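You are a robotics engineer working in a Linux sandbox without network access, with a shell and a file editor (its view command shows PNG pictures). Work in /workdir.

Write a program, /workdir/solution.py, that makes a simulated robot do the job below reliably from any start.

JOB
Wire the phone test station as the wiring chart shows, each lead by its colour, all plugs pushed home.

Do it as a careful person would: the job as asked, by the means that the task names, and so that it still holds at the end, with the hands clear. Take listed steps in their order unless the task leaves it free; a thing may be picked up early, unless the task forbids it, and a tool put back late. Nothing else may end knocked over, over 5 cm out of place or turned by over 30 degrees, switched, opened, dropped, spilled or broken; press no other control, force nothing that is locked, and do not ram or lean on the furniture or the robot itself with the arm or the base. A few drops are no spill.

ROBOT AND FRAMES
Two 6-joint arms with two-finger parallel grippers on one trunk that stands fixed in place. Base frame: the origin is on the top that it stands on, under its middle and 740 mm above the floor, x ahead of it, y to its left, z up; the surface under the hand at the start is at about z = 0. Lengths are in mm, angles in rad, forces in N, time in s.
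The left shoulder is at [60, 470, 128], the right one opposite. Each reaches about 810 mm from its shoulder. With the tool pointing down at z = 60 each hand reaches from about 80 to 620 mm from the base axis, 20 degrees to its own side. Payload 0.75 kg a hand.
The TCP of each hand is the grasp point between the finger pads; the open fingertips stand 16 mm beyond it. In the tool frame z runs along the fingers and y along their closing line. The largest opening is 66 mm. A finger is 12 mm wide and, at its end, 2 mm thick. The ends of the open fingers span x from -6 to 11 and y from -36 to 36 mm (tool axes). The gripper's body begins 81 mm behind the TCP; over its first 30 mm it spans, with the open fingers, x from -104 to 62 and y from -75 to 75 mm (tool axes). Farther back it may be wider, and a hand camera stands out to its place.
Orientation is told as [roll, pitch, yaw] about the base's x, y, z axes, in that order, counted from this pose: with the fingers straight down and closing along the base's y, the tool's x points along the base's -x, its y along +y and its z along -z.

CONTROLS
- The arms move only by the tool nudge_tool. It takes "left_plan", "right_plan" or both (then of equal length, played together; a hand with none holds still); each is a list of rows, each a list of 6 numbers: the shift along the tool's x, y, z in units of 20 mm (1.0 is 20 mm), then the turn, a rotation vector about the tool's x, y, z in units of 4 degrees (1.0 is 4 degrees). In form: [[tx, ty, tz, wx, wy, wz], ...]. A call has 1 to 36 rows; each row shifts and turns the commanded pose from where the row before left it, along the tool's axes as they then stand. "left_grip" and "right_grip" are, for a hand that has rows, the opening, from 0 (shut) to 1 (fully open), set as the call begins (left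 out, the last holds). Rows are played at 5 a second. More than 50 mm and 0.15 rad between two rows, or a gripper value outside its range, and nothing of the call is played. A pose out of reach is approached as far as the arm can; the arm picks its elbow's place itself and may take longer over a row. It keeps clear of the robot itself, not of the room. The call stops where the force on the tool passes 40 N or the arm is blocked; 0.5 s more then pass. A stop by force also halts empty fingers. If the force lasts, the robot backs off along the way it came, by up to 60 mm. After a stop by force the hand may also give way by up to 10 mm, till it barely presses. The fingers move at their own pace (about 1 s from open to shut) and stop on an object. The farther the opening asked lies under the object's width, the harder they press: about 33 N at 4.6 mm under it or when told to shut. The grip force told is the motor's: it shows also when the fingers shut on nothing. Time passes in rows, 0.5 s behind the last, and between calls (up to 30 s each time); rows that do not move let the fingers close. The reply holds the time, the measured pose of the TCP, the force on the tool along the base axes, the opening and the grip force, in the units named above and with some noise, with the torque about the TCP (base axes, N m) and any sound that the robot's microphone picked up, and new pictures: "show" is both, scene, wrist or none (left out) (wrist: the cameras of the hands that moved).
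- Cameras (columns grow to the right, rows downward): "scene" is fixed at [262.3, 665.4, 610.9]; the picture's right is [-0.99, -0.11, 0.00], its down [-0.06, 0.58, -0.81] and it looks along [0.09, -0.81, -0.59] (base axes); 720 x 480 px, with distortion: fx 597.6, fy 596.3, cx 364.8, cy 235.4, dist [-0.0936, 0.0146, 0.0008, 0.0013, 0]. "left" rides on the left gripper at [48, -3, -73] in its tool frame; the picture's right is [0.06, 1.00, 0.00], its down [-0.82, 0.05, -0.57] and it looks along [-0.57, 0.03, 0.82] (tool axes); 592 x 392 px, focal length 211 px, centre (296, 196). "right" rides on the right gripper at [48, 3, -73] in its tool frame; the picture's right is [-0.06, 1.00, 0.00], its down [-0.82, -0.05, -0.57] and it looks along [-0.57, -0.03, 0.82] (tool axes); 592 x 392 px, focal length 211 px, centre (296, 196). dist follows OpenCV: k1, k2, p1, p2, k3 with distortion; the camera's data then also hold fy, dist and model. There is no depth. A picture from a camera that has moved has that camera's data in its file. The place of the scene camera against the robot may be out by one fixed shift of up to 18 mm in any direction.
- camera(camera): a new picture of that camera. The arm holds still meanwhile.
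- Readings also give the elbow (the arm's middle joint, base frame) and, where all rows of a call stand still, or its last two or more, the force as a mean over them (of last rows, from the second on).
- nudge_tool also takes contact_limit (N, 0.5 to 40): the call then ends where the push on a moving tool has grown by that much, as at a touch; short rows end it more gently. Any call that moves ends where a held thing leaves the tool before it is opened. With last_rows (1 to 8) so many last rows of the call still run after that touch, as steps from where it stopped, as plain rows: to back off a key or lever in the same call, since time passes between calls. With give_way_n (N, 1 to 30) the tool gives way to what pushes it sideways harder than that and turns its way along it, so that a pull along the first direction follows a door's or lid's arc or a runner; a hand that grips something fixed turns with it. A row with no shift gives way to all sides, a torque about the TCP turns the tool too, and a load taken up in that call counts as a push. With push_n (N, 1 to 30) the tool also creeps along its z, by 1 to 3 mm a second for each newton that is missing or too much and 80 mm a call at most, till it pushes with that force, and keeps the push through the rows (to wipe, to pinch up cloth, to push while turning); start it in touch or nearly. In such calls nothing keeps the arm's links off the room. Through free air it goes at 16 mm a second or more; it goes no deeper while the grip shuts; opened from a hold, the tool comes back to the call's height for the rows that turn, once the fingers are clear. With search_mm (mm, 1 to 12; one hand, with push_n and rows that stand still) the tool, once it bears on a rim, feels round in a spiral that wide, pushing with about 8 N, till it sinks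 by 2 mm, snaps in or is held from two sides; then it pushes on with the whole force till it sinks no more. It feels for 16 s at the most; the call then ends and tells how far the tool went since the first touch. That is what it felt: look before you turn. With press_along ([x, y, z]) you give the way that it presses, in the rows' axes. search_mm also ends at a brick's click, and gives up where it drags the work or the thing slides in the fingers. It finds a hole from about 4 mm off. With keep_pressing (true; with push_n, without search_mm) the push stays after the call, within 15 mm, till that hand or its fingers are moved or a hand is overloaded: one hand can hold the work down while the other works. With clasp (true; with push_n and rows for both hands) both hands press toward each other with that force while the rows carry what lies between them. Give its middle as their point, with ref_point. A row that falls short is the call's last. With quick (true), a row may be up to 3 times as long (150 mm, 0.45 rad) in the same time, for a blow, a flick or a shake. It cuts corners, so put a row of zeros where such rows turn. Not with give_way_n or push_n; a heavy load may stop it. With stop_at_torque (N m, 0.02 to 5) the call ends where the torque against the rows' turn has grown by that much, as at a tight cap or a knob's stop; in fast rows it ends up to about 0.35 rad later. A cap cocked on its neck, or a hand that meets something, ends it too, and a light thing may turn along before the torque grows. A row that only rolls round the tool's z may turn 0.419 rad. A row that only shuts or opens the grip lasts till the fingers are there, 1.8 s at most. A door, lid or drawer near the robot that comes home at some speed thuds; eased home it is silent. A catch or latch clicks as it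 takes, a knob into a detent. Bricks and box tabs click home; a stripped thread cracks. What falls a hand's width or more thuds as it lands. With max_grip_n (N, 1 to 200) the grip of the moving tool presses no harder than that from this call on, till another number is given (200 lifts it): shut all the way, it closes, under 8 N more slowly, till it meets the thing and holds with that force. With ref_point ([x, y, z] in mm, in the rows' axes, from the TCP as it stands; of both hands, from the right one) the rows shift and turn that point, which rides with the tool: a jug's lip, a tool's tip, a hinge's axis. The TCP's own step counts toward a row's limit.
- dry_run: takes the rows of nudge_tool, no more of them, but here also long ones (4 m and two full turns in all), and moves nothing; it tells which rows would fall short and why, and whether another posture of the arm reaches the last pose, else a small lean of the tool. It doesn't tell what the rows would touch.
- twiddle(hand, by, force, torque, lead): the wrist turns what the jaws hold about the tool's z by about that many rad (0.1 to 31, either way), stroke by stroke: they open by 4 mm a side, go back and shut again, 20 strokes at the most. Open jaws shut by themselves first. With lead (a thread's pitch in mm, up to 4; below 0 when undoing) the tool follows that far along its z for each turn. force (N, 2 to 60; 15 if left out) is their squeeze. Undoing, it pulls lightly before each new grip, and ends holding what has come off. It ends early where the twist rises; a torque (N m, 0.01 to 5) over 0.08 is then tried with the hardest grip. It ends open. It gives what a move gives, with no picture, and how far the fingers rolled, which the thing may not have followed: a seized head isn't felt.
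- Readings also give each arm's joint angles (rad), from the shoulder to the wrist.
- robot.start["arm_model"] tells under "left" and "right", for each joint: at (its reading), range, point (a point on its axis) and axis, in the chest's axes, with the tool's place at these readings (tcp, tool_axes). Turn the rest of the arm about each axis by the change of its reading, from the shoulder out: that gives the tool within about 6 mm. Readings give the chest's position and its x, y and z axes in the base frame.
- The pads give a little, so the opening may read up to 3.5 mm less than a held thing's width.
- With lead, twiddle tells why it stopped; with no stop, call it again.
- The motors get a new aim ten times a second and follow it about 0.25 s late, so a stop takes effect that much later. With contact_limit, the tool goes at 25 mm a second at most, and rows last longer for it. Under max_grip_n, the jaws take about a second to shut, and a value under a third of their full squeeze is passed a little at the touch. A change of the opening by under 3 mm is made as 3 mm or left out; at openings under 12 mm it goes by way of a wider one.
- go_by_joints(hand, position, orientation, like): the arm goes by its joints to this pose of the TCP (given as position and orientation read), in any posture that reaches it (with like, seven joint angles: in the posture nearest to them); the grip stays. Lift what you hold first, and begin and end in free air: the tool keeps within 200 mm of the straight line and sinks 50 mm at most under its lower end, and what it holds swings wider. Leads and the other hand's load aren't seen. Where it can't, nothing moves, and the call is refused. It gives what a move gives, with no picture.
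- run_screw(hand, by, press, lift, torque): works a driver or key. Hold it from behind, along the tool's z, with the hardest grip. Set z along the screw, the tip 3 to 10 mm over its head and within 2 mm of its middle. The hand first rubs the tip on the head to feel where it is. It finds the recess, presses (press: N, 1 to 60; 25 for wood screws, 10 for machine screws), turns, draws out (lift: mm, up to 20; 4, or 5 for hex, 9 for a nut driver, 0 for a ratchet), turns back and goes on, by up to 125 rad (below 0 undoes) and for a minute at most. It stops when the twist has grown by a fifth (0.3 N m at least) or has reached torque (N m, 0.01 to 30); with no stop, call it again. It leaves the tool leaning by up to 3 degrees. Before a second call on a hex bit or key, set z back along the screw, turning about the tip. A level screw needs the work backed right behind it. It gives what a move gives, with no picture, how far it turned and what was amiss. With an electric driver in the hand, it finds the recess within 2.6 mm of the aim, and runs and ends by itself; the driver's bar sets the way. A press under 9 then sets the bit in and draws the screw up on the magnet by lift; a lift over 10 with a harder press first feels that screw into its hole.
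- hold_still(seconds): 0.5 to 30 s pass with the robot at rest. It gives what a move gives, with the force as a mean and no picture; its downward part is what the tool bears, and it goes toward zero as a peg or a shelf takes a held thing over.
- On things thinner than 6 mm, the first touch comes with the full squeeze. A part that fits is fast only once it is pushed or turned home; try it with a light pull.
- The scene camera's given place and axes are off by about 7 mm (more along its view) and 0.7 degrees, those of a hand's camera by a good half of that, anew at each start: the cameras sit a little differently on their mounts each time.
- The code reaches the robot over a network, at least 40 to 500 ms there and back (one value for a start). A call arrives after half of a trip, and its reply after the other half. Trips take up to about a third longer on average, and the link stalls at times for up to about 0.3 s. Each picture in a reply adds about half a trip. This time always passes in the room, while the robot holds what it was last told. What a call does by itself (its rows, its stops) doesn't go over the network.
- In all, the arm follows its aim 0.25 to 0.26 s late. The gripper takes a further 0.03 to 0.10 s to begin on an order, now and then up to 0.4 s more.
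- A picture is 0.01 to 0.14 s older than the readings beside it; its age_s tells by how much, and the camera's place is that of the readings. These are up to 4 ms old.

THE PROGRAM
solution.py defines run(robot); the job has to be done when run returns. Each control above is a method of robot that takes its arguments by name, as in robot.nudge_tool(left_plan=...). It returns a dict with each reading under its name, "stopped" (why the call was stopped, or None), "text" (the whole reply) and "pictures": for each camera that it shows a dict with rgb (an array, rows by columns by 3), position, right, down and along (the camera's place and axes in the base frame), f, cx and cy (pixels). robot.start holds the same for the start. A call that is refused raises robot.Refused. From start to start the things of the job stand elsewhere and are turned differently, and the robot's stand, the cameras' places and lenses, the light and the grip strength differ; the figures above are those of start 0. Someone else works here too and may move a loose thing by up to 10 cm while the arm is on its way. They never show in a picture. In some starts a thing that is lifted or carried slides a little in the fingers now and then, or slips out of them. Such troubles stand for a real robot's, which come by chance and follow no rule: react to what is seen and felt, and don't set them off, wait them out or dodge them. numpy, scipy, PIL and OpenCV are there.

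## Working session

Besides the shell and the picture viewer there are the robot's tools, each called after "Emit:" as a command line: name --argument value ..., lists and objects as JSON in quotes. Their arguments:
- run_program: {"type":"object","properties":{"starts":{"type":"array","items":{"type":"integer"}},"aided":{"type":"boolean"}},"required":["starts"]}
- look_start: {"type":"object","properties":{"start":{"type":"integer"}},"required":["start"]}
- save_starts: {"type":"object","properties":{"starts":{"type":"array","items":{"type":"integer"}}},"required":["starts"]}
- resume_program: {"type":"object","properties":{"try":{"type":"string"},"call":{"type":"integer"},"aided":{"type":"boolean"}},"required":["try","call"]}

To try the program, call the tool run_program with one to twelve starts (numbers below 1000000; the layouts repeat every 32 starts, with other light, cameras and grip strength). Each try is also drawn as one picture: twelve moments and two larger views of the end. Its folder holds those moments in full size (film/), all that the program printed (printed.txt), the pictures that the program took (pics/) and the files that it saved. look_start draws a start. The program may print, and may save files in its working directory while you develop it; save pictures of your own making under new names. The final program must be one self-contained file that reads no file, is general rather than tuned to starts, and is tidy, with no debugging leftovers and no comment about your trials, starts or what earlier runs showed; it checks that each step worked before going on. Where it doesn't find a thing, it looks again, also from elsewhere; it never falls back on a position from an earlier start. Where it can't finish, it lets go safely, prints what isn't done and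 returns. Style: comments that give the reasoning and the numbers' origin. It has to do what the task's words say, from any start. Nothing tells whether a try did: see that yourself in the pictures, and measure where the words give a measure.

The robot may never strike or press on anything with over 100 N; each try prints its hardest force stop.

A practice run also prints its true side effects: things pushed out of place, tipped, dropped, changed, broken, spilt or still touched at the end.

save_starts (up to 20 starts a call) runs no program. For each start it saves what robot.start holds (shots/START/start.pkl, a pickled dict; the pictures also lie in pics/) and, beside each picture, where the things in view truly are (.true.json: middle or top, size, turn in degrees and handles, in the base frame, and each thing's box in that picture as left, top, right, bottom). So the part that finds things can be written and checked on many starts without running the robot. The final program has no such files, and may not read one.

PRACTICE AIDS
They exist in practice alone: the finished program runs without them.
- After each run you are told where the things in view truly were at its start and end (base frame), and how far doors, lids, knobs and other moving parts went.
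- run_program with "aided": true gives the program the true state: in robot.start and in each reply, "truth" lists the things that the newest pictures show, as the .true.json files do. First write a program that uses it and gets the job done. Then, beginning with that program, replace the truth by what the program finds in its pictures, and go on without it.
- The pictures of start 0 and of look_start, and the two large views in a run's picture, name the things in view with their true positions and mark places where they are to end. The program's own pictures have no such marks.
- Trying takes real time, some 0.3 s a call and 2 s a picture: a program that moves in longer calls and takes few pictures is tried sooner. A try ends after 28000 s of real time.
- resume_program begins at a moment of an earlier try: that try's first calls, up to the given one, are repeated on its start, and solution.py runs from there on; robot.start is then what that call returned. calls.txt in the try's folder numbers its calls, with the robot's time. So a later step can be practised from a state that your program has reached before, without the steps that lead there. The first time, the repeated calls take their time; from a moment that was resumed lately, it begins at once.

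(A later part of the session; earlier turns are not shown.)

```bash
cd /workdir && cat src/e_plugs.py
```

```text
# ---------------------------------------------------------------- plugs and cables

RELIEF, CABLE = 10.0, 3.5       # the strain relief's length and the cable's thickness


class Kind:
    """A size of plug. Its frame: the middle of the body's front, x along the nose, z up."""

    def __init__(self, name, length, width, height, nose, nose_size):
        self.name, self.length, self.width, self.height, self.nose = name, length, width, height, nose
        self.low, self.high = np.array([-length, -width / 2, -height / 2]), np.array([0, width / 2, height / 2])
        # Corner points of the body, less its rounding, and of the strain relief.
        ring = np.array([[0, np.cos(a), np.sin(a)] for a in np.arange(12) * np.pi / 6])
        self.parts = [np.vstack([lattice(*zip(self.low + cut, self.high - cut)) for cut in 0.8 * (1 - np.eye(3))]),
                      np.vstack([3.25 * ring - length * X, 2.25 * ring - (length + RELIEF) * X])]
        self.nose_corners = lattice((0, nose), *[(-half, half) for half in np.array(nose_size) / 2])

    def edges(self, colour):
        """The body's edges and those of the strain relief, which tapers from 6.5 to 4.5 mm."""
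        parts = [box_edges(self.low, self.high, 1.2, colour, (8, 6, 2))]
        for back, radius in ((3, 2.95), (5, 2.75), (7, 2.55), (9, 2.35)):
            spot = (-self.length - back, 0, 0)
            parts += [edge(spot, spot, a, b, radius, colour, 1) for a in (Y, -Y) for b in (Z, -Z)]
        return np.vstack(parts)


WIDE, NARROW = Kind("wide", 24, 16.5, 9, 9, (12, 4.5)), Kind("narrow", 23, 12, 8, 7, (8.3, 2.6))
LEADS = {"yellow": YELLOW, "black": DARK, "red": RED, "blue": BLUE}
PLUG_EDGES = {(colour, kind): kind.edges(LEADS[colour]) for colour in LEADS for kind in (WIDE, NARROW)}


class Plug:
    def __init__(self, colour, kind, pose, merit=1.0):
        self.colour, self.kind, self.pose, self.merit = colour, kind, pose, merit

    @property
    def middle(self):
        return apply(self.pose, (-self.kind.length / 2, 0, 0))

    @property
    def heading(self):
        return np.arctan2(self.pose[1, 0], self.pose[0, 0])

    @property
    def foot(self):
        """A level frame under the body's front."""
        depth = np.abs(self.pose[2, 1:3]) @ self.kind.high[1:]
        return frame(about_z(self.heading), (*self.pose[:2, 3], self.middle[2] - depth))

    @property
    def on_bench(self):
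        """Whether it is on the bench, and not up in a socket."""
        return self.foot[2, 3] < 20

    @property
    def level(self):
        """The axes of its foot, in its own axes."""
        return self.pose[:3, :3].T @ about_z(self.heading)

    @property
    def pitch(self):
        """By how much its tail is raised."""
        return -np.arcsin(self.pose[2, 0])

    def lying(self, pitch, roll):
        """The plug on the same spot of the bench, as its cable may hold it: tail raised, and rolled."""
        axes = about_z(self.heading) @ turn(Y * pitch) @ turn(X * roll)
        lowest = (np.vstack([self.kind.nose_corners, self.kind.parts[0]]) @ axes[2]).min()
        return self.at(frame(axes, (*(self.middle + axes[:, 0] * self.kind.length / 2)[:2], -lowest)))

    def at(self, pose, merit=1.0):
        return Plug(self.colour, self.kind, pose, merit)

    def as_other_kind(self):
        other = Plug(self.colour, NARROW if self.kind is WIDE else WIDE, self.pose)
        return other.at(other.lying(0, 0).pose, self.merit)

    def distance(self, other):
        return np.linalg.norm(self.middle - other.middle)

    def outline(self, view, pose):
        """The outline at this pose in the camera's frame, less what the plug itself covers."""
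        edges, kind = PLUG_EDGES[self.colour, self.kind], self.kind
        rows, points, pixels, normals = view.outline(edges, pose)
        eye = invert(pose)[:3, 3]
        beyond = points + 60 * (points - eye) / np.linalg.norm(points - eye, axis=1)[:, None]
        relief = edges[rows, 9] > 2
        clear = np.where(relief, ~hidden(beyond, eye, kind.low - 0.8, kind.high + 0.8),
                         ~hidden(beyond, eye, np.array([-kind.length - 40, -3.6, -3.6]),
                                 np.array([-kind.length, 3.6, 3.6])))
        return points[clear], pixels[clear], normals[clear]


def likeness(rgb, colour):
    """From 0 to 1, how much each pixel has a lead's colour."""
    red, green, blue = np.moveaxis(rgb, -1, 0)
    top = rgb.max(-1)
    if colour == "black":
        return np.clip((0.68 - top) / 0.3, 0, 1) * np.clip(2 - 5 * (top - rgb.min(-1)) / (top + 0.15), 0, 1)
    lead = {"yellow": np.minimum(red, green) - blue, "red": red - np.maximum(green, blue),
            "blue": blue - np.maximum(red, green)}[colour]
    return np.clip((lead / (top + 0.15) - 0.08) / 0.27, 0, 1)


def disc(size):
    return cv2.getStructuringElement(cv2.MORPH_ELLIPSE, (size, size))


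class Sight:
    """What a picture shows of the leads, given the camera's pose."""

    def __init__(self, view, camera, devices):
        self.view, self.camera, self.into = view, camera, invert(camera)
        self.like = {colour: np.float32(likeness(view.rgb, colour)) for colour in LEADS}
        rays = np.c_[(lattice(*(np.arange(0, n, 2) for n in view.size)) - view.centre) / view.f,
                     np.ones(view.size.prod() // 4)] @ camera[:3, :3].T
        bench = rays[:, 2] < -0.1
        ground = camera[:3, 3] + rays * (camera[2, 3] / np.maximum(-rays[:, 2], 0.1))[:, None]
        for name, pose in devices.items():
            bench &= ~hidden(apply(invert(pose), ground), apply(invert(pose), camera[:3, 3]),
                             DEVICES[name].low * [1, 1, 0] - 3, DEVICES[name].high + 3)
        self.bench = view.free * np.kron(bench.reshape(view.size // 2).T, np.ones((2, 2), np.float32))
        # Shadows and the mat are dark too, but broader than any plug.
        black = self.like["black"] - cv2.morphologyEx(self.like["black"] * self.bench, cv2.MORPH_OPEN, np.ones((41, 41)))
        self.slim = {colour: like * self.bench for colour, like in {**self.like, "black": black}.items()}
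        self.leads = {**self.slim, "black": 2 * self.slim["black"] - 1}

    def pixels(self, points):
        return self.view.project(apply(self.into, points))

    def read(self, image, points):
        return self.view.sample(self.pixels(points), image)

    def foreign(self, colour):
        """Where other leads lie on the bench."""
        others = np.max([like for other, like in self.leads.items() if other != colour], 0)
        return np.uint8((others > 0.5) & (others > self.like[colour]))

    def past_others(self, colour):
        """The picture less what other leads cover, with their blurred rims."""
        return self.view.without(cv2.dilate(cv2.morphologyEx(self.foreign(colour), cv2.MORPH_OPEN, disc(3)), disc(3)))

    def slide(self, view, plug, shifts):
        """Slides the outline by these shifts in the plug's axes, to where it best parts the
        lead's colour from the rest."""
        local, like = self.into @ plug.pose, self.like[plug.colour]
        points, _, normals = plug.outline(view, local)
        pixels = view.project(apply(local, points + shifts[:, None]))
        step = max(1.3, 1.5 * view.f / max(local[2, 3], 20)) * normals
        contrast = (view.sample(pixels - step, like) - view.sample(pixels + step, like)) * view.sees(pixels)
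        score = contrast.sum(1) / max(len(points), 1)
        return plug.at(plug.pose @ shifted(np.eye(4), shifts[score.argmax()]), score.max())

    def fit(self, view, plug, doubt, reaches=(3, 2, 2), first=None):
        """Fits a plug's pose to its edges, beginning at `first`. The rows of `doubt` are the
        ways in which it may be off, in its own axes. The merit is the share of edges that fit."""
        known, start = np.linalg.inv(doubt.T @ doubt), self.into @ plug.pose
        change = np.zeros(6) if first is None else gap(np.eye(4), invert(plug.pose) @ first.pose)
        for reach in reaches:
            points, pixels, normals = plug.outline(view, start @ moved(np.eye(4), change))
            visible = view.sees(pixels)
            if visible.sum() < 6:
                return plug.at(plug.pose, 0.0)
            targets, found = view.find_edges(pixels, normals, np.tile(LEADS[plug.colour], (len(points), 1)), reach, 0.04)
            for scale in (reach, reach / 2):
                now = start @ moved(np.eye(4), change)
                off, slope = view.misfit(apply(now, points), targets, normals)
                slope = slope @ now[:3, :3]
                slope = np.c_[slope, np.cross(points, slope)]
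                weights = found * robust(off, scale) / 0.6 ** 2
                change = change - np.linalg.solve(known + slope.T * weights @ slope, known @ change + slope.T * weights @ off)
        return plug.at(plug.pose @ moved(np.eye(4), change), np.sum(found & (np.abs(off) < 0.9)) / visible.sum())

    def judge(self, view, plug):
        """From 0 to 1: colour inside the outline, none outside it, and a cable that leaves at the back."""
        local, like = self.into @ plug.pose, self.like[plug.colour]
        points, pixels, normals = plug.outline(view, local)
        step = max(1.3, 1.2 * view.f / max(local[2, 3], 20)) * normals
        seen = view.sees(pixels + step)
        if len(seen) == 0 or seen.mean() < 0.35 or self.view.sees(pixels + step).mean() < 0.55:
            return plug.at(plug.pose, 0.0)
        contrast = (view.sample(pixels - step, like) - view.sample(pixels + step, like))[seen].mean()
        fan = np.radians(np.arange(-40, 41, 8))[:, None, None]
        cable = (-plug.kind.length - RELIEF, 0, -1.5) + np.array([3, 7, 11, 15])[:, None] * (np.sin(fan) * Y - np.cos(fan) * X)
        cable = view.project(apply(local, cable @ turn(X * -np.arctan2(*plug.pose[2, 1:3])).T))
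        tail = np.where(view.sees(cable), view.sample(cable, like), 0.5).mean(1).max()
        return plug.at(plug.pose, contrast * (0.6 + 0.4 * min(1.0, tail / 0.6)) * (1 + plug.merit) / 2
                       * min(1.0, 0.65 + 0.5 * seen.mean()))

    def find(self, colour, sought=None):
        """The plugs of one colour that lie on the bench within 300 mm of the camera, best first.
        If no other kind than `sought` is to be expected, it is also looked for on its side."""
        view = self.past_others(colour)
        eye, steps = self.camera[:3, 3], np.arange(-270, 270, 1.5)
        grid = lattice(eye[0] + steps, eye[1] + steps, [6]).reshape(len(steps), -1, 3)
        near = np.linalg.norm(grid - eye, axis=-1) < 300
        flat = np.float32(self.read(self.slim[colour], grid) * near)
        covered = self.read(self.view.free - view.free, grid)
        flat = np.maximum(flat, np.minimum(cv2.morphologyEx(flat, cv2.MORPH_CLOSE, disc(9)), covered))
        # A body fills a 7 mm disc, which no cable does, but not much of a 45 mm square.
        thick = cv2.GaussianBlur(cv2.erode(flat, disc(5)), (0, 0), 3) - cv2.blur(flat, (31, 31)) * 0.6
        peaks = np.argwhere((thick > 0.05) & (thick >= cv2.dilate(thick, np.ones((15, 15)))))
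        shifts, doubt = lattice(np.arange(-8, 8.1, 2), np.arange(-4.5, 4.6, 1.5), [0]), np.diag([5, 5, 0.3, 0.03, 0.02, 0.3])
        plugs = []
        self.dbg = flat, thick, peaks  # DEV
        for i, j in sorted(peaks, key=lambda peak: -thick[tuple(peak)])[:12]:
            trials = []
            for kind, roll in [(WIDE, 0), (NARROW, 0)] + [(sought, np.pi / 2)] * (sought is not None):
                plug = Plug(colour, kind, along(kind.length / 2)).lying(0, roll)
                slid = [self.slide(view, plug.at(frame(about_z(heading), (*grid[i, j, :2], 0)) @ plug.pose), shifts @ plug.level.T)
                        for heading in np.radians(np.arange(0, 360, 10))]
                best = int(np.argmax([plug.merit for plug in slid]))
                opposite = max((slid[(best + k) % 36] for k in (17, 18, 19)), key=lambda plug: plug.merit)
                fits = [self.judge(view, self.fit(view, one, doubt @ np.kron(np.eye(2), plug.level.T))) for one in (slid[best], opposite)]
                trials.append(max(fits, key=lambda plug: plug.merit))
                trials[-1].merit -= 0.05 * roll
            # Where another lead hides one side, the picture doesn't tell the kind, and both are kept.
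            plugs += [plug for plug in trials if plug.merit > max(trial.merit for trial in trials) - 0.1]
        return sorted(plugs, key=lambda plug: -plug.merit)

    def track(self, plug, reach, height, tilt=0.04):
        """Finds a plug again within `reach` of where it was seen; `height` and `tilt` are the doubts in those."""
        view, steps = self.past_others(plug.colour), np.arange(-reach, reach + 0.1, 1.0)
        slid = self.slide(view, plug, lattice(steps, steps, [0]) @ plug.level.T)
        doubt = np.diag([3, 3, height, tilt * 1.3, tilt * 0.7, 0.08]) @ np.kron(np.eye(2), plug.level.T)
        return self.judge(view, self.fit(view, slid, doubt, (4, 3, 2, 2)))

    def from_behind(self, plug):
        """Finds a plug again in a slanting view, which also shows whether it lies flat."""
        best = self.track(plug, 14, 0.3)
        if best.merit < 0.7 and plug.on_bench:
            tilted = max((self.track(plug.lying(pitch, roll), 14, 0.3, 0.15)
                          for pitch in (0, 0.25, 0.5) for roll in (0, -0.7, 0.7, np.pi / 2)), key=lambda plug: plug.merit)
            if tilted.merit > best.merit + 0.15:
                return tilted
        return best

    def in_socket(self, plug):
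        """Finds a plug that is home at this pose, or stands out from there by up to its nose's length.
        A tug from the side may have left it some 10 degrees askew."""
        view, shifts = self.past_others(plug.colour), lattice(np.arange(-plug.kind.nose - 1, 1.1, 0.5), (-1, 0, 1), [0])
        slid = max((self.slide(view, plug.at(plug.pose @ frame(about_z(yaw), (0, 0, 0))), shifts)
                    for yaw in np.linspace(-0.2, 0.2, 5)), key=lambda plug: plug.merit)
        return self.judge(view, self.fit(view, slid, np.diag([2, 1, 0.2, 0.02, 0.02, 0.05])))

    def share(self, plug):
        """How much of the place of a plug's top has its colour, as far as other leads leave it bare."""
        kind, view = plug.kind, self.past_others(plug.colour)
        top = lattice(np.arange(-kind.length, -3), np.arange(2, kind.width - 1) - kind.width / 2, [kind.height / 2])
        pixels = self.pixels(apply(plug.pose, top))
        seen = view.sees(pixels)
        return view.sample(pixels, self.like[plug.colour])[seen].mean() if seen.mean() > 0.3 else None

    def between_pads(self, plug):
        """Fits a held plug, first by its silhouette and then by its edges. The pads let it shift
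        along them and pitch, and its stiff cable may have lifted its tail by 20 degrees."""
        local, kind = self.into @ plug.pose, plug.kind
        corner = np.int32(self.view.project(apply(local, (-14, 0, 0)))) - 50
        window = np.s_[corner[1]:corner[1] + 100, corner[0]:corner[0] + 100]
        # Black shows only against the bench.
        view = self.past_others(plug.colour).without(1 - self.bench if plug.colour == "black" else 0 * self.bench)
        evidence = ((2 * self.like[plug.colour] - 1) * view.free)[window]
        # The cable goes on where the strain relief ends, so a stripe as wide as it tells nothing.
        stripe = self.view.project(apply(local, lattice((-14, -45), (-2, 2), [0]))) - corner
        cv2.fillConvexPoly(evidence, cv2.convexHull(np.int32(np.round(stripe))), 0)
        evidence = cv2.resize(evidence, None, fx=4, fy=4)
        # The picture tells only the shift across the line of sight. It is shared out between
        # x and z by how unsure each is, about 2 and 1 mm.
        across = np.cross(apply(invert(plug.pose), self.camera[:3, 3]) + 10 * X, Y)
        across /= np.linalg.norm(across)
        shift = across * [4, 0, 1]
        ways = np.array([np.r_[shift / (shift @ across), 0, 0, 0], np.r_[0, 0, -4, 0, 1, 0] * 0.07])

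        def score(change, dark_nose):
            shape = np.zeros(evidence.shape, np.uint8)
            for part, mark in zip([kind.nose_corners, *kind.parts], (2, 1, 1)):
                pixels = self.view.project(apply(local @ moved(np.eye(4), change), part)) - corner
                cv2.fillConvexPoly(shape, cv2.convexHull(np.int32(np.round(4 * pixels + 1.5))), mark)
            total = evidence[shape == 1].sum() + dark_nose * np.maximum(evidence[shape == 2], 0).sum()
            return total / 16 - 2 * np.sum((change[[0, 2, 4]] / [2, 1.2, 0.2]) ** 2)

        doubt, fits = np.vstack([ways, np.diag([0.05, 0.4, 0.05, 0.01, 0.001, 0.015])]), []
        # The metal nose is bright or dark with what it mirrors, so it may pass for black.
        for dark_nose in {False, plug.colour == "black"}:
            best = max(lattice(np.arange(-7, 7.1), np.arange(-7, 9)) @ ways, key=lambda change: score(change, dark_nose))
            for step in (0.4, 0.15):
                best = max(best + lattice(*[np.arange(-2, 3) * step] * 2) @ ways, key=lambda change: score(change, dark_nose))
            fits.append(self.fit(view, plug.at(plug.pose @ moved(np.eye(4), best)), doubt, (2, 2)))
        return max(fits[::-1], key=lambda plug: plug.merit)

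    def tilt(self, plug):
        """By how much a plug that is held by two corners is rolled about its length."""
        view, shifts = self.past_others(plug.colour), lattice(np.arange(-4, 4.1), [0], np.arange(-3, 3.1))

        def merit(roll):
            slid = self.slide(view, plug.at(plug.pose @ frame(turn(X * roll), (0, 0, 0))), shifts @ turn(X * roll))
            return slid.merit + self.fit(view, slid, np.diag([1, 0.3, 1, 0.05, 0.15, 0.03]), (2, 2)).merit

        return max(np.radians(np.outer((-1, 1), (10, 20, 30, 40, 50)).ravel()), key=merit)

    def trail(self, plug, count=40):
        """Follows the plug's cable over the bench in steps of 4 mm, as far as it shows."""
        own = np.where(self.bench > 0, np.maximum(self.like[plug.colour], 0.4 * self.foreign(plug.colour)), 0.4)
        own = cv2.GaussianBlur(np.float32(own), (0, 0), 1.2)
        paths = np.array([[[*apply(plug.pose, (2 - plug.kind.length - RELIEF, 0, 0))[:2], 2.5]]])
        headings, totals, bends = np.array([plug.heading + np.pi]), np.zeros(1), np.linspace(-0.3, 0.3, 7)
        for _ in range(count):
            headings = (headings[:, None] + bends).ravel()
            paths = np.repeat(paths, len(bends), 0)
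            ends = paths[:, -1] + 4 * np.c_[np.cos(headings), np.sin(headings), 0 * headings]
            totals = (totals[:, None] - 4 * bends ** 2).ravel() + self.read(own, ends)
            order = np.argsort(-totals)
            # Of paths that have come to the same place and heading, only the best goes on.
            _, firsts = np.unique(np.round(np.c_[ends[:, :2] / 0.7, headings / 0.1])[order], axis=0, return_index=True)
            best = order[np.sort(firsts)[:120]]
            paths, headings, totals = np.concatenate([paths, ends[:, None]], 1)[best], headings[best], totals[best]
        lost = np.flatnonzero(np.convolve(self.read(own, paths[0]) < 0.25, np.ones(2), "valid") > 1)
        return paths[0][:max(2, lost[0])] if len(lost) else paths[0]

    def cable_near(self, spot, colour, reach):
        """A frame on the bench, moved up to `reach` sideways and turned onto the nearest cable of this colour; or None."""
        streak = cv2.GaussianBlur(self.slim[colour], (0, 0), 1.2)
        line = lattice(np.arange(-10, 10.1, 2), [0], [CABLE / 2])
        ways = lattice(np.arange(-reach, reach + 0.1, 0.5), np.linspace(-0.6, 0.6, 13))
        spots = [spot @ frame(about_z(yaw), (0, aside, 0)) for aside, yaw in ways]
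        shares = self.read(streak, np.array([apply(one, line) for one in spots])).mean(1)
        best = np.argmax(shares - np.abs(ways) @ (0.005, 0.1))
        return spots[best] if shares[best] > 0.6 else None

    def crossings(self, upper, lower):
        """The spots where one lead lies on another, and so cuts the other's streak in two."""
        strongest = np.max([*self.slim.values(), 0.6 + 0 * self.bench], 0)
        streaks = {colour: np.uint8(slim >= strongest) for colour, slim in self.slim.items()}
        # What keeps close to the coloured leads may be their shadow, unless it is darker than shadows get.
        shade = cv2.dilate(np.max([streaks[colour] for colour in LEADS if colour != "black"], 0), disc(15))
        shade[self.view.rgb.max(-1) < 0.3] = 0

        def parted(colour, streak):
            count, pieces, sizes, _ = cv2.connectedComponentsWithStats(streak)
            clear = (self.slim[colour] > 0.85) & (shade * (colour == "black") == 0) & (pieces > 0)
            return pieces, sizes[:, 4], np.bincount(pieces[clear], minlength=count) > 30

        # A plug hides what merely lies beside it, so only the cable counts.
        blobs, sizes, sure = parted(upper, streaks[upper] & 1 - cv2.dilate(cv2.erode(streaks[upper], disc(9)), disc(17)))
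        cable = (sure & (sizes > 60))[blobs]
        pieces, sizes, sure = parted(lower, streaks[lower])
        distances = {k: cv2.distanceTransform(np.uint8(pieces != k), cv2.DIST_L2, 3) for k in range(1, len(sizes)) if sizes[k] > 25}
        spots = []
        for one, other in itertools.combinations(distances, 2):
            if sure[one] or sure[other]:
                span = np.where(cable, np.maximum(distances[one], distances[other]), np.inf)
                pixel = np.unravel_index(span.argmin(), span.shape)[::-1]
                ray = self.camera[:3, :3] @ np.r_[(pixel - self.view.centre) / self.view.f, 1]
                way = ray * (CABLE - self.camera[2, 3]) / ray[2]
                if span.min() < 13 and np.linalg.norm(way) < 260:
                    spots.append(self.camera[:3, 3] + way)
        return spots

    def clutter(self, plug=None, trail=None):
        """Where the picture shows any lead, less this plug and the first stretch of its cable."""
        if plug is None:
            return np.float32(np.max(list(self.leads.values()), 0) > 0.5)
        kind, own = plug.kind, np.zeros(self.bench.shape, np.uint8)
        for front, back, half in ((kind.nose + 1.5, 0, kind.width / 2), (1.5, -kind.length - 1.5, kind.width / 2 + 1.5),
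                                  (0, -kind.length - RELIEF - 2, 5)):
            corners = apply(plug.pose, lattice((front, back), (-half, half), (-kind.height / 2, kind.height / 2)))
            cv2.fillConvexPoly(own, cv2.convexHull(np.int32(np.round(self.pixels(corners)))), 1)
        for start, end, depth in zip(trail, trail[1:], apply(self.into, trail)[:, 2]):
            ends = np.int32(np.round(self.pixels(np.array([start, end]))))
            cv2.line(own, *map(tuple, ends.tolist()), 1, int(2 * CABLE * self.view.f / max(depth, 40)) + 1)
        foreign = self.foreign(plug.colour)
        if plug.colour != "black":
            # The plug's own nose and shadow are dark, but they don't reach on beyond it as a black cable does.
            black = np.uint8(self.leads["black"] > 0.5)
            count, labels = cv2.connectedComponents(black)
            stray = np.bincount(labels[(own == 0) & (black > 0)], minlength=count) < 40
            foreign[stray[labels] & (black > 0)] = 0
        return np.float32((foreign > 0) | (self.leads[plug.colour] > 0.5) & (own == 0))
```

```bash
cd /workdir && sed -n 1,400p src/h_job.py
```

```text
# ---------------------------------------------------------------- the job

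# The wiring chart: each lead's wide and narrow end.
WIRING = {"yellow": ("computer READER", "battery reader LINK"),
          "black": ("computer PHONE", "pink phone"),
          "red": ("meter OUT", "green phone"),
          "blue": ("charger POWER", "meter IN")}
NEIGHBOURS = [("black", "yellow"), ("yellow", "blue"), ("blue", "red")]     # as the leads lie, from the left


class Grip:
    """How a hand takes a lead. `place` is where the fingertips meet the bench, in the frame of
    the plug's foot: beside the body, or else beside the cable. For a plug that the twist in its
    cable keeps tilted, the hand is rolled to match."""

    def __init__(self, hand, lean, kind, place=None, roll=0.0):
        self.hand, self.lean, self.roll, self.on_body = hand, lean, roll, place is None
        self.place = along(-10) if self.on_body else place
        self.width = kind.width if self.on_body else CABLE
        self.opening = self.width + 12
        self.slant = 0.0        # how far the hand comes from behind, for each mm that it comes down
        self.shut = None        # the opening once the fingers have hold
        self.shallow = False    # whether they stood on something, and have hold of the plug's top only

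    def axis(self, plug):
        """The plug's foot, raised to its middle and rolled as the hand is."""
        return plug.foot @ frame(turn(X * self.roll), Z * (plug.middle[2] - plug.foot[2, 3]))

    def pose(self, plug, height=0.0):
        """The tool's pose with the lower fingertip this high over the plug's foot."""
        axes, axis = tool_axes(0, self.lean), self.axis(plug)
        tips = np.array([TIP_NEAR, TIP_FAR]) * [1, 0, 1] @ axes.T
        up = (height + plug.foot[2, 3] - axis[2, 3] + (self.opening / 2 + 2) * abs(np.sin(self.roll))) / np.cos(self.roll)
        # The near corner is 4 mm behind the middle of the tip's edge.
        origin = -4 - self.slant * max(height - 12, 0) - tips[0, 0], 0, up - tips[:, 2].min()
        return axis @ self.place @ frame(axes, origin)


def outside(zone, y):
    """How far y lies outside a range; below 0 within it."""
    return np.maximum(zone[0] - y, y - zone[1])


def trail_places(plug, trail):
    """Frames along the cable that face the plug, in the frame of its foot."""
    points = apply(invert(plug.foot), trail) * [1, 1, 0]
    return [frame(about_z(np.arctan2(*(ahead - behind)[1::-1])), point)
            for ahead, point, behind in zip(points, points[1:], points[2:])]


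class Job(Rig):
    def __init__(self, robot):
        super().__init__(robot)
        self.seen = {}          # (colour, kind): the plug as last seen lying on the bench
        self.mirages = []       # things that were taken for plugs, and weren't
        self.glimpse = None     # the likeliest thing in the last search that wasn't clearly a plug, with its picture
        self.dragged = set()    # (colour, kind) of the plugs that have been drawn back by the cable
        self.awkward = []       # plugs as they lay when they couldn't be gripped by their sides
        self.home = {}          # socket: the colour of the plug that is in it
        self.held = None        # the plug that the busy hand has, in the tool's frame
        self.chance = np.random.default_rng(0)      # so that a second search looks from other places

    def mouth(self, socket):
        return self.world.station @ socket.place

    # ------------------------------------------------------------ finding a plug

    def plausible(self, plug, sight):
        """Whether a sighting is neither a plug that is home nor a known mirage. Beside the leads' part of the
        bench lie cells, a cloth and a dark mat, whose edges pass for plugs with a merit of up to 0.6."""
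        eye = sight.camera[:3, 3]
        ray = (plug.middle - eye) / np.linalg.norm(plug.middle - eye)
        seated = [apply(self.mouth(socket), -12 * X) for socket in self.home if self.home[socket] == plug.colour]
        stray = outside((-470, 350 if plug.colour == "black" else 440), plug.middle[1] - self.world.state[1]) > 0
        return not (stray and plug.merit < 0.7
                    or any(np.linalg.norm(np.cross(spot - eye, ray)) < 14 for spot in seated)
                    or any(other.colour == plug.colour and other.distance(plug) < 12 for other in self.mirages))

    def remember(self, sight, colour):
        """Notes the loose plugs of this colour, and those of leads that haven't been seen whole yet."""
        for lead in WIRING:
            loose = [SOCKETS[name].kind for name in WIRING[lead] if SOCKETS[name] not in self.home]
            if lead != colour and (len(loose) < 2 or all((lead, kind) in self.seen for kind in loose)):
                continue
            found, doubles = {}, []
            for plug in sight.find(lead, loose[0] if len(loose) == 1 else None):
                note("      saw", lead, plug.kind.name, plug.middle[:2].round(), round(np.degrees(plug.heading)), round(plug.merit, 2)) if plug.merit > 0.3 else 0
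                if not self.plausible(plug, sight):
                    continue
                if plug.merit <= 0.42:
                    if lead == colour and plug.merit > (self.glimpse[0].merit if self.glimpse else 0.27):
                        self.glimpse = plug, sight
                elif plug.kind not in loose or found.setdefault((lead, plug.kind), plug).distance(plug) > 25:
                    doubles.append(plug)
            # A tilted plug looks like one of the other kind, though not clearly so.
            for plug in (plug.as_other_kind() for plug in doubles if lead == colour and plug.merit < 0.7):
                if plug.kind in loose and (lead, plug.kind) not in self.seen:
                    note("      relabel", plug.kind.name) if (lead, plug.kind) not in found else 0
                    found.setdefault((lead, plug.kind), plug)
            self.seen.update(found)

    def nearer_first(self, spot, favourite=None):
        return sorted(self.hands, key=lambda hand: (hand is not favourite, -spot[1] * hand.sign - 40 * (hand is self.busy)))

    def locate(self, colour, socket, near=None):
        """Looks down on the plug: where it was last seen, or else all over the bench from `near` outward.
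        With no such hint it begins at the lead's other plug, or before the socket."""
        key, self.glimpse = (colour, socket.kind), None
        if near is None:
            others = [plug.middle for plug in self.seen.values() if plug.colour == colour]
            near = others[0] if others else self.mouth(socket)[:3, 3] - 110 * X
        spots = lattice(np.arange(self.world.state[0] - 60, 70, -120), self.world.state[1] + np.arange(-400, 351, 125), [0])
        spots = sorted(spots + np.r_[self.chance.uniform(-25, 25, 2), 0], key=lambda spot: np.linalg.norm((spot - near) * [1.5, 1, 0]))
        spots.insert(0, near)
        for _ in range(len(spots) + 6):
            hint = self.seen.pop(key, None)
            if hint is None and not spots:
                break
            spot = spots.pop(0) if hint is None else hint.middle
            grip = hint and self.direct_grip(hint, socket)
            sight = self.attempt(self.look_down, spot, self.nearer_first(spot, grip and grip.hand))
            if sight:
                note("   look", self.robot.n, self.busy.side, spot[:2].round(), self.world.fit)
                self.remember(sight, colour)
                if key in self.seen and np.linalg.norm((self.seen[key].middle - spot) * [0.6, 1, 0]) < 35:
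                    return sight, self.seen.pop(key)
        return None, None

    # ------------------------------------------------------------ choosing a grip

    def can_hold(self, grip, plug, heights=(0, 55)):
        """Whether the hand can come down on the lead; under a phone's edge it has to come at a slant."""
        for grip.slant in (0.0, 0.7):
            if all(self.clear(grip.pose(plug, height), grip.opening) for height in np.linspace(*heights, 5)):
                return all(self.posture(grip.hand, grip.pose(plug, height)) is not None for height in heights) \
                    and not any(self.brushes(grip, plug, self.mouth(socket)) for socket in self.home)
        return False

    def brushes(self, grip, plug, mouth):
        """Whether the fingers, which widen upward, would meet another plug that is home in this
        mouth, or the stiff first stretch of its cable. That does give a little, so it no longer
        counts once the plug couldn't be drawn away from there."""
        if not 15 < np.linalg.norm(mouth[:3, 3] - plug.pose[:3, 3]) < 250:
            return False
        cable = [] if (plug.colour, plug.kind) in self.dragged else (-33, -42, -50)
        points = apply(mouth, np.vstack([lattice((-2, -12, -24), (-8, 8), [0]), lattice(cable, [0], [-2])]))
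        x, y, z = np.vstack([apply(invert(grip.pose(plug, height)), points) for height in (0, 12, 24, 36)]).T
        up = TIP_NEAR[2] - z
        return np.any((up > -4) & (-2 - 0.33 * up < x) & (x < 14 + 0.25 * up) & (np.abs(y) < grip.opening / 2 + 4 + 0.47 * up))

    def direct_grip(self, plug, socket, roll=0.0):
        """A grip with which one hand can both pick the plug up and push it in. At these leans
        the fingers stay clear of the device's front, and the camera sees the socket."""
        seated = plug.at(self.mouth(socket))
        for hand in sorted(self.hands, key=lambda hand: -seated.middle[1] * hand.sign):
            for lean in (0.5, 0.6, 0.7, 0.38, 0.25):
                grip = Grip(hand, lean, plug.kind, roll=roll)
                if self.can_hold(grip, plug) and self.can_hold(Grip(hand, lean, plug.kind), seated, (0, 40)):
                    return grip
        return None

    def crossed(self, sight, clutter, place, back, front, half):
        """About how many mm2 of other cables lie on or hang over a rectangle of the bench.
        Plugged leads sag from the sockets' height to the bench within some 150 mm."""
        top = np.interp(self.world.state[0] - place[0, 3], (50, 170), (42, 10))
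        spots = lattice(np.arange(back, front + 0.1), np.arange(-half, half + 0.1), np.arange(2, top, 4))
        return np.mean(sight.read(clutter, apply(place, spots))) * (front - back) * 2 * half

    def shifting_grip(self, sight, clutter, plug, trail, toward, shun):
        """The grip that other cables hinder least. `shun` are places that failed. One on the cable
        is the last resort, as it twists the lead."""
        options = []
        for place in [None] + trail_places(plug, trail)[1:]:
            grip = Grip(None, 0, plug.kind, place)
            spot = plug.foot @ grip.place
            if not grip.on_body and sight.cable_near(spot, plug.colour, 2) is None:
                continue
            cost = self.crossed(sight, clutter, spot, -8, 9, grip.opening / 2 + 1.5) \
                + 0.2 * self.crossed(sight, clutter, spot, -14, 14, grip.opening / 2 + 7) \
                + 0.1 * np.linalg.norm(grip.place[:2, 3]) + 150 * sum(np.linalg.norm(spot[:2, 3] - old) < 14 for old in shun)
            options.append((cost + (0 if grip.on_body else 250), place))
        hands = sorted(self.hands, key=lambda hand: -(plug.middle[1] + toward / 2) * hand.sign)
        for cost, place in sorted(options, key=lambda option: option[0]):
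            for hand in hands:
                for lean in (0.3, 0.1, 0.5, -0.1, -0.35, -0.6) if place is None else (0.05, 0.25, -0.15, 0.45):
                    grip = Grip(hand, lean, plug.kind, place)
                    if self.can_hold(grip, plug):
                        note("   shift grip", hand.side, lean, grip.place[:2, 3].round(), round(cost, 1), len(trail))
                        return grip
        raise Setback("no hand can take the lead where it lies")

    def free_spot(self, sight, grip, plug, socket, zone, roll):
        """Where to lay the plug down, clear of cables, so that it can be taken to its socket.
        If this hand can reach that far, its y is within `zone`."""
        mouth = self.mouth(socket)[:3, 3]
        spots = lattice(mouth[0] - np.arange(70, 260, 15), self.world.state[1] + np.arange(-435, 406, 15), (0, -0.4, 0.4, -0.8, 0.8))
        costs = (np.linalg.norm(spots[:, :2] - plug.pose[:2, 3], axis=1) + 50 * np.abs(spots[:, 2])
                 + np.linalg.norm(spots[:, :2] - (mouth - 110 * X)[:2], axis=1)) / 2
        short = outside(zone, spots[:, 1])
        costs += 2 * np.clip(short + 30, 0, 30) + 1e4 * (short > 0)
        for hand in self.hands:
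            costs += 3 * np.maximum(225 - np.linalg.norm(spots[:, :2] - hand.points[1, :2], axis=1), 0)
        for other in (SOCKETS[name] for name in WIRING[plug.colour] if name != socket.name):
            apart = spots[:, :2] - self.mouth(other)[:2, 3]
            if other in self.home:
                # The cable is 380 mm long, and needs some of that to bend.
                costs += 1e6 * (np.linalg.norm(apart, axis=1) > 250)
            else:
                # Before that socket the lead's other end is going to hang.
                costs += 4 * np.clip(65 - np.abs(apart[:, 1]), 0, 45) * np.clip((170 + apart[:, 0]) / 70, 0.3, 1)
        for other in self.seen.values():
            apart = np.linalg.norm(spots[:, :2] - other.middle[:2], axis=1)
            costs += 1e6 * (apart < 38)
            if other.colour == plug.colour:
                # The lead's other plug is dragged about a little as this one is moved.
                costs += 4 * np.maximum(60 - apart, 0)
        # How a plug comes to lie depends on the run of its cable, so each time it is taken farther from where it lay badly.
        bad = [other.middle[:2] for other in self.awkward if (other.colour, other.kind) == (plug.colour, plug.kind)]
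        for old in bad:
            costs += 3 * np.maximum(min(45 * len(bad), 135) - np.linalg.norm(spots[:, :2] - old, axis=1), 0)
        spots, costs = spots[costs < 1e6], costs[costs < 1e6]
        places = [plug.at(frame(about_z(heading), (x, y, plug.kind.height / 2))) for x, y, heading in spots]

        def best(costs):
            stopgap = None
            for k in np.argsort(costs):
                if stopgap and costs[k] > 1e4 and outside(zone, stopgap.pose[1, 3]) <= 0:
                    break
                if self.can_hold(copy.copy(grip), places[k]):
                    # The plug won't come to rest quite where it is put.
                    if all(self.direct_grip(places[k].at(shifted(places[k].pose, Y * aside)), socket, roll) for aside in (-15, 15)):
                        return places[k]
                    stopgap = stopgap or places[k]
            if stopgap is None:
                raise Setback("there is no room to lay the plug down")
            return stopgap

        spot = best(costs)
        if spot.distance(plug) > 60 and not self.held:
            sight = self.look_down(spot.middle, [grip.hand]) or sight
        area = lattice(np.arange(-54, 22, 3), np.arange(-33, 34, 3), [5])
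        weights = np.minimum(1, np.exp((14 - np.hypot(area[:, 1], np.maximum(np.abs(area[:, 0] + 12) - 14, 0))) / 8))
        points = np.array([apply(place.pose, area * [1, 1, 0]) for place in places])
        doubt = np.where(np.linalg.norm(points - sight.camera[:3, 3], axis=-1) < 290,
                         0.15 * (1 - sight.read(sight.bench, points)), 0.15)
        return best(costs + 10 * (sight.read(sight.clutter(), points) + doubt) @ weights)

    # ------------------------------------------------------------ picking up and laying down

    def straddle_plug(self, grip, plug):
        """Brings the open fingers low over a plug's body. Gives the plug as it is seen from there."""
        hand = grip.hand

        def confirm(found, least):
            note("   hover", self.robot.n, round(found.merit, 2), gap(plug.pose, found.pose) * [1, 1, 1, 57, 57, 57], self.world.fit)
            # One that hangs in a socket can't have gone far, and a black one hardly shows there.
            if found.merit < least and plug.on_bench:
                raise Setback("the plug isn't where it was")
            return found if found.merit >= least else plug

        plug = confirm(self.look(hand).from_behind(plug), 0.3)
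        if plug.pitch > 0.15:
            # The hand leans less, so that the plug sits in it as a level one would.
            upright = Grip(hand, max(grip.lean - plug.pitch, min(grip.lean, 0)), plug.kind, roll=grip.roll)
            if self.can_hold(upright, plug):
                grip.lean, grip.slant = upright.lean, upright.slant

        # The fingers go down shut and open low, which pushes aside the cables that hang nearby.
        self.go(hand, *[grip.pose(plug, 52)] * 4, grip=2)
        self.go(hand, grip.pose(plug, 17), pace=12)
        self.check_way(hand)
        hand.play([hand.aim] * 3, grip=grip.opening, show="wrist")
        self.check_way(hand)
        # Where one of those cables is the plug's own, the plug moves with it.
        for last in (False, False, True):
            old, plug = plug, confirm(self.look(hand).track(plug, 6, 1.0), 0.25)
            if last or np.linalg.norm((plug.middle - old.middle)[:2]) < 5:
                return plug
            self.go(hand, grip.pose(plug, 17), pace=12, show="wrist")
            self.check_way(hand)

    def straddle_cable(self, grip, plug):
        """Brings the open fingers over the cable. The camera looks along the plane between them,
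        so it tells how far aside the cable is, however high that hangs."""
        for _ in range(4):
            old = plug.foot @ grip.place
            spot = self.look(grip.hand).cable_near(old, plug.colour, 40)
            if spot is None:
                break
            note("   cable", self.robot.n, gap(old, spot) * [1, 1, 1, 57, 57, 57])
            grip.place = invert(plug.foot) @ spot
            if not self.can_hold(grip, plug):
                break
            self.go(grip.hand, *[grip.pose(plug, 55)] * 4, grip=grip.opening, show="wrist")
            if np.linalg.norm(gap(old, spot)[:2]) < 4:
                return
        raise Setback("the cable isn't where it was")

    def take(self, grip, plug):
        """Shuts the fingers on a lead that lies on the bench or hangs in a socket."""
        hand = grip.hand
        self.travel(hand, grip.pose(plug, 55), pace=40, grip=66, show="wrist")
        if grip.on_body:
            plug = self.straddle_plug(grip, plug)
        else:
            self.straddle_cable(grip, plug)
        self.settle(hand, grip.pose(plug, 12 if grip.on_body else 7), 2.0, pace=12)
        self.check_way(hand)
        if grip.roll:
            # The lower finger meets the bench early, so both close in on the plug before they go right down.
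            self.go(hand, grip.pose(plug, 1), pace=5, free=False)
            grip.opening = grip.width + 4
            hand.play([hand.aim] * 3, grip=grip.opening)
        self.shut_on(grip, plug)
        grip.roll, grip.opening = 0.0, grip.width + 12

    def shut_on(self, grip, plug):
        """The fingertips are set on the bench, so that they reach as far down the sides as they can;
        but lightly, or they couldn't slide shut."""
        hand, goal, lying = grip.hand, grip.pose(plug), plug.on_bench
        self.go(hand, grip.pose(plug, -0.5), pace=4.5, free=False)
        for _ in range(4 * lying):
            high = self.world.tool(hand)[2, 3] - goal[2, 3]
            note("   down", gap(goal, self.world.tool(hand))[:3], hand.force)
            if hand.force[2] > 2.5 or high < -1.5:
                break
            hand.play([shifted(hand.aim, -Z * np.clip(high, 0.7, 2))] * 3)
        if hand.force[2] > 8:
            hand.play([hand.pressing(hand.aim, hand.force * (1 - 5 / hand.force[2]))] * 3)
        hand.play([hand.aim] * 5, grip=0)
        note("   shut", self.robot.n, hand.opening, gap(goal, self.world.tool(hand))[:3], hand.force)
        if grip.on_body and hand.opening < 1 and plug.merit < 0.7:
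            self.mirages.append(plug)
        # The opening tells a plug, even one that is tilted or on its side, from a cable, and from a plug with one beside it.
        low, high = (plug.kind.height - 2, plug.kind.width + 1.8) if grip.on_body else (0.05, CABLE + 0.6)
        if hand.halted or not low < hand.opening < high:
            raise Setback(f"the fingers are {hand.opening} mm apart on a thing {grip.width} mm wide")
        grip.shut = hand.opening
        # The pads centre the plug between them. Along them, it sits as far off as the hand has ended.
        axis = grip.axis(plug)
        ahead, _, high = axis[:3, :3].T @ gap(goal, self.world.tool(hand))[:3]
        seat = frame(turn(Y * plug.pitch), (-ahead, 0, plug.pose[2, 3] - axis[2, 3] - (max(high, 0) if lying else high)))
        self.held = plug.at(invert(goal) @ axis @ seat) if grip.on_body else None
        grip.shallow = high > 3.5

    def lift(self, grip, pull):
        """Draws the held plug back by `pull`, from under other cables, and lifts it."""
        hand = grip.hand
        here = self.world.tool(hand)
        back, pull = -about_z(heading_of(here))[:, 0], max(pull, 40 * grip.slant)
        while pull > 8 and not self.reaches(hand, 0, shifted(here, pull * back + 10 * Z)):
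            pull *= 0.8
        self.go(hand, shifted(here, 4 * Z), shifted(here, pull * back + 12 * Z), shifted(here, pull * back + 55 * Z),
                pace=15, show="wrist")
        self.check_grip(grip)
        self.check_free(grip)

    def drag(self, sight, clutter, grip, plug):
        """Draws a lead back along the bench by its cable, so that its plug comes free. Lifted by
        the cable it would keep the bend, which then lies over and stands the plug on its side."""
        self.take(grip, plug)
        hand, start, options = grip.hand, plug.foot @ grip.place, []
        here = shifted(self.world.tool(hand), 5 * Z)
        for way, length in lattice((0, -0.5, 0.5, -1, 1), (55, 35)):
            path = start @ frame(about_z(way), (0, 0, 0))
            end = shifted(here, -length * path[:3, 0])
            if self.reaches(hand, grip.opening, end) and self.passable(hand, [here, end]):
                options.append((0.2 * self.crossed(sight, clutter, path, -length - 8, -8, 8) + 20 * abs(way) - length, end))
        if not options:
            raise Setback("there is no room to draw the lead back")
        end = min(options, key=lambda option: option[0])[1]
        note("   drag", gap(here, end)[:2])
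        self.go(hand, here, end, pace=8, free=False)
        self.dragged.add((plug.colour, plug.kind))
        self.seen[plug.colour, plug.kind] = plug.at(plug.pose @ along(-np.linalg.norm(gap(here, end)[:2])))
        self.let_go(hand)

    def stir(self, plug, sight):
        """Plugs that lie on one another aren't told apart, so one of them is drawn off by its cable."""
        trail = sight.trail(plug)
        if len(trail) < 20:
            return      # with less than 80 mm of cable to show, it may be anything
        clutter = sight.clutter(plug, trail)
        grip = self.shifting_grip(sight, clutter, plug, trail, plug.middle[1], [plug.middle[:2]] * 4)
        note(self.robot.n, plug.colour, "stir it", plug.middle[:2].round(), "STIR crossed 0")
        if not grip.on_body:
            self.drag(sight, clutter, grip, plug)

    def swing(self, hand, toward):
        """Carries the held end most of the way to a spot as high up as arm and lead allow. The lead
        then unfolds in the air, and doesn't sweep along the leads that it crosses."""
        here, poses = self.world.tool(hand), []
        tethers = [self.mouth(other)[:3, 3] for other in self.home if self.home[other] == self.held.colour]
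        for share in (0, 0.4, 0.8):
            spot = here[:2, 3] + share * (toward[:2] - here[:2, 3])
            for z, lean in lattice(np.arange(240, 100, -20), (0.5, 0.8)):
                pose = frame(tool_axes(heading_of(here) * (1 - share), lean), (*spot, z))
                if all(np.linalg.norm(pose[:3, 3] - tether) < 330 for tether in tethers) \
```

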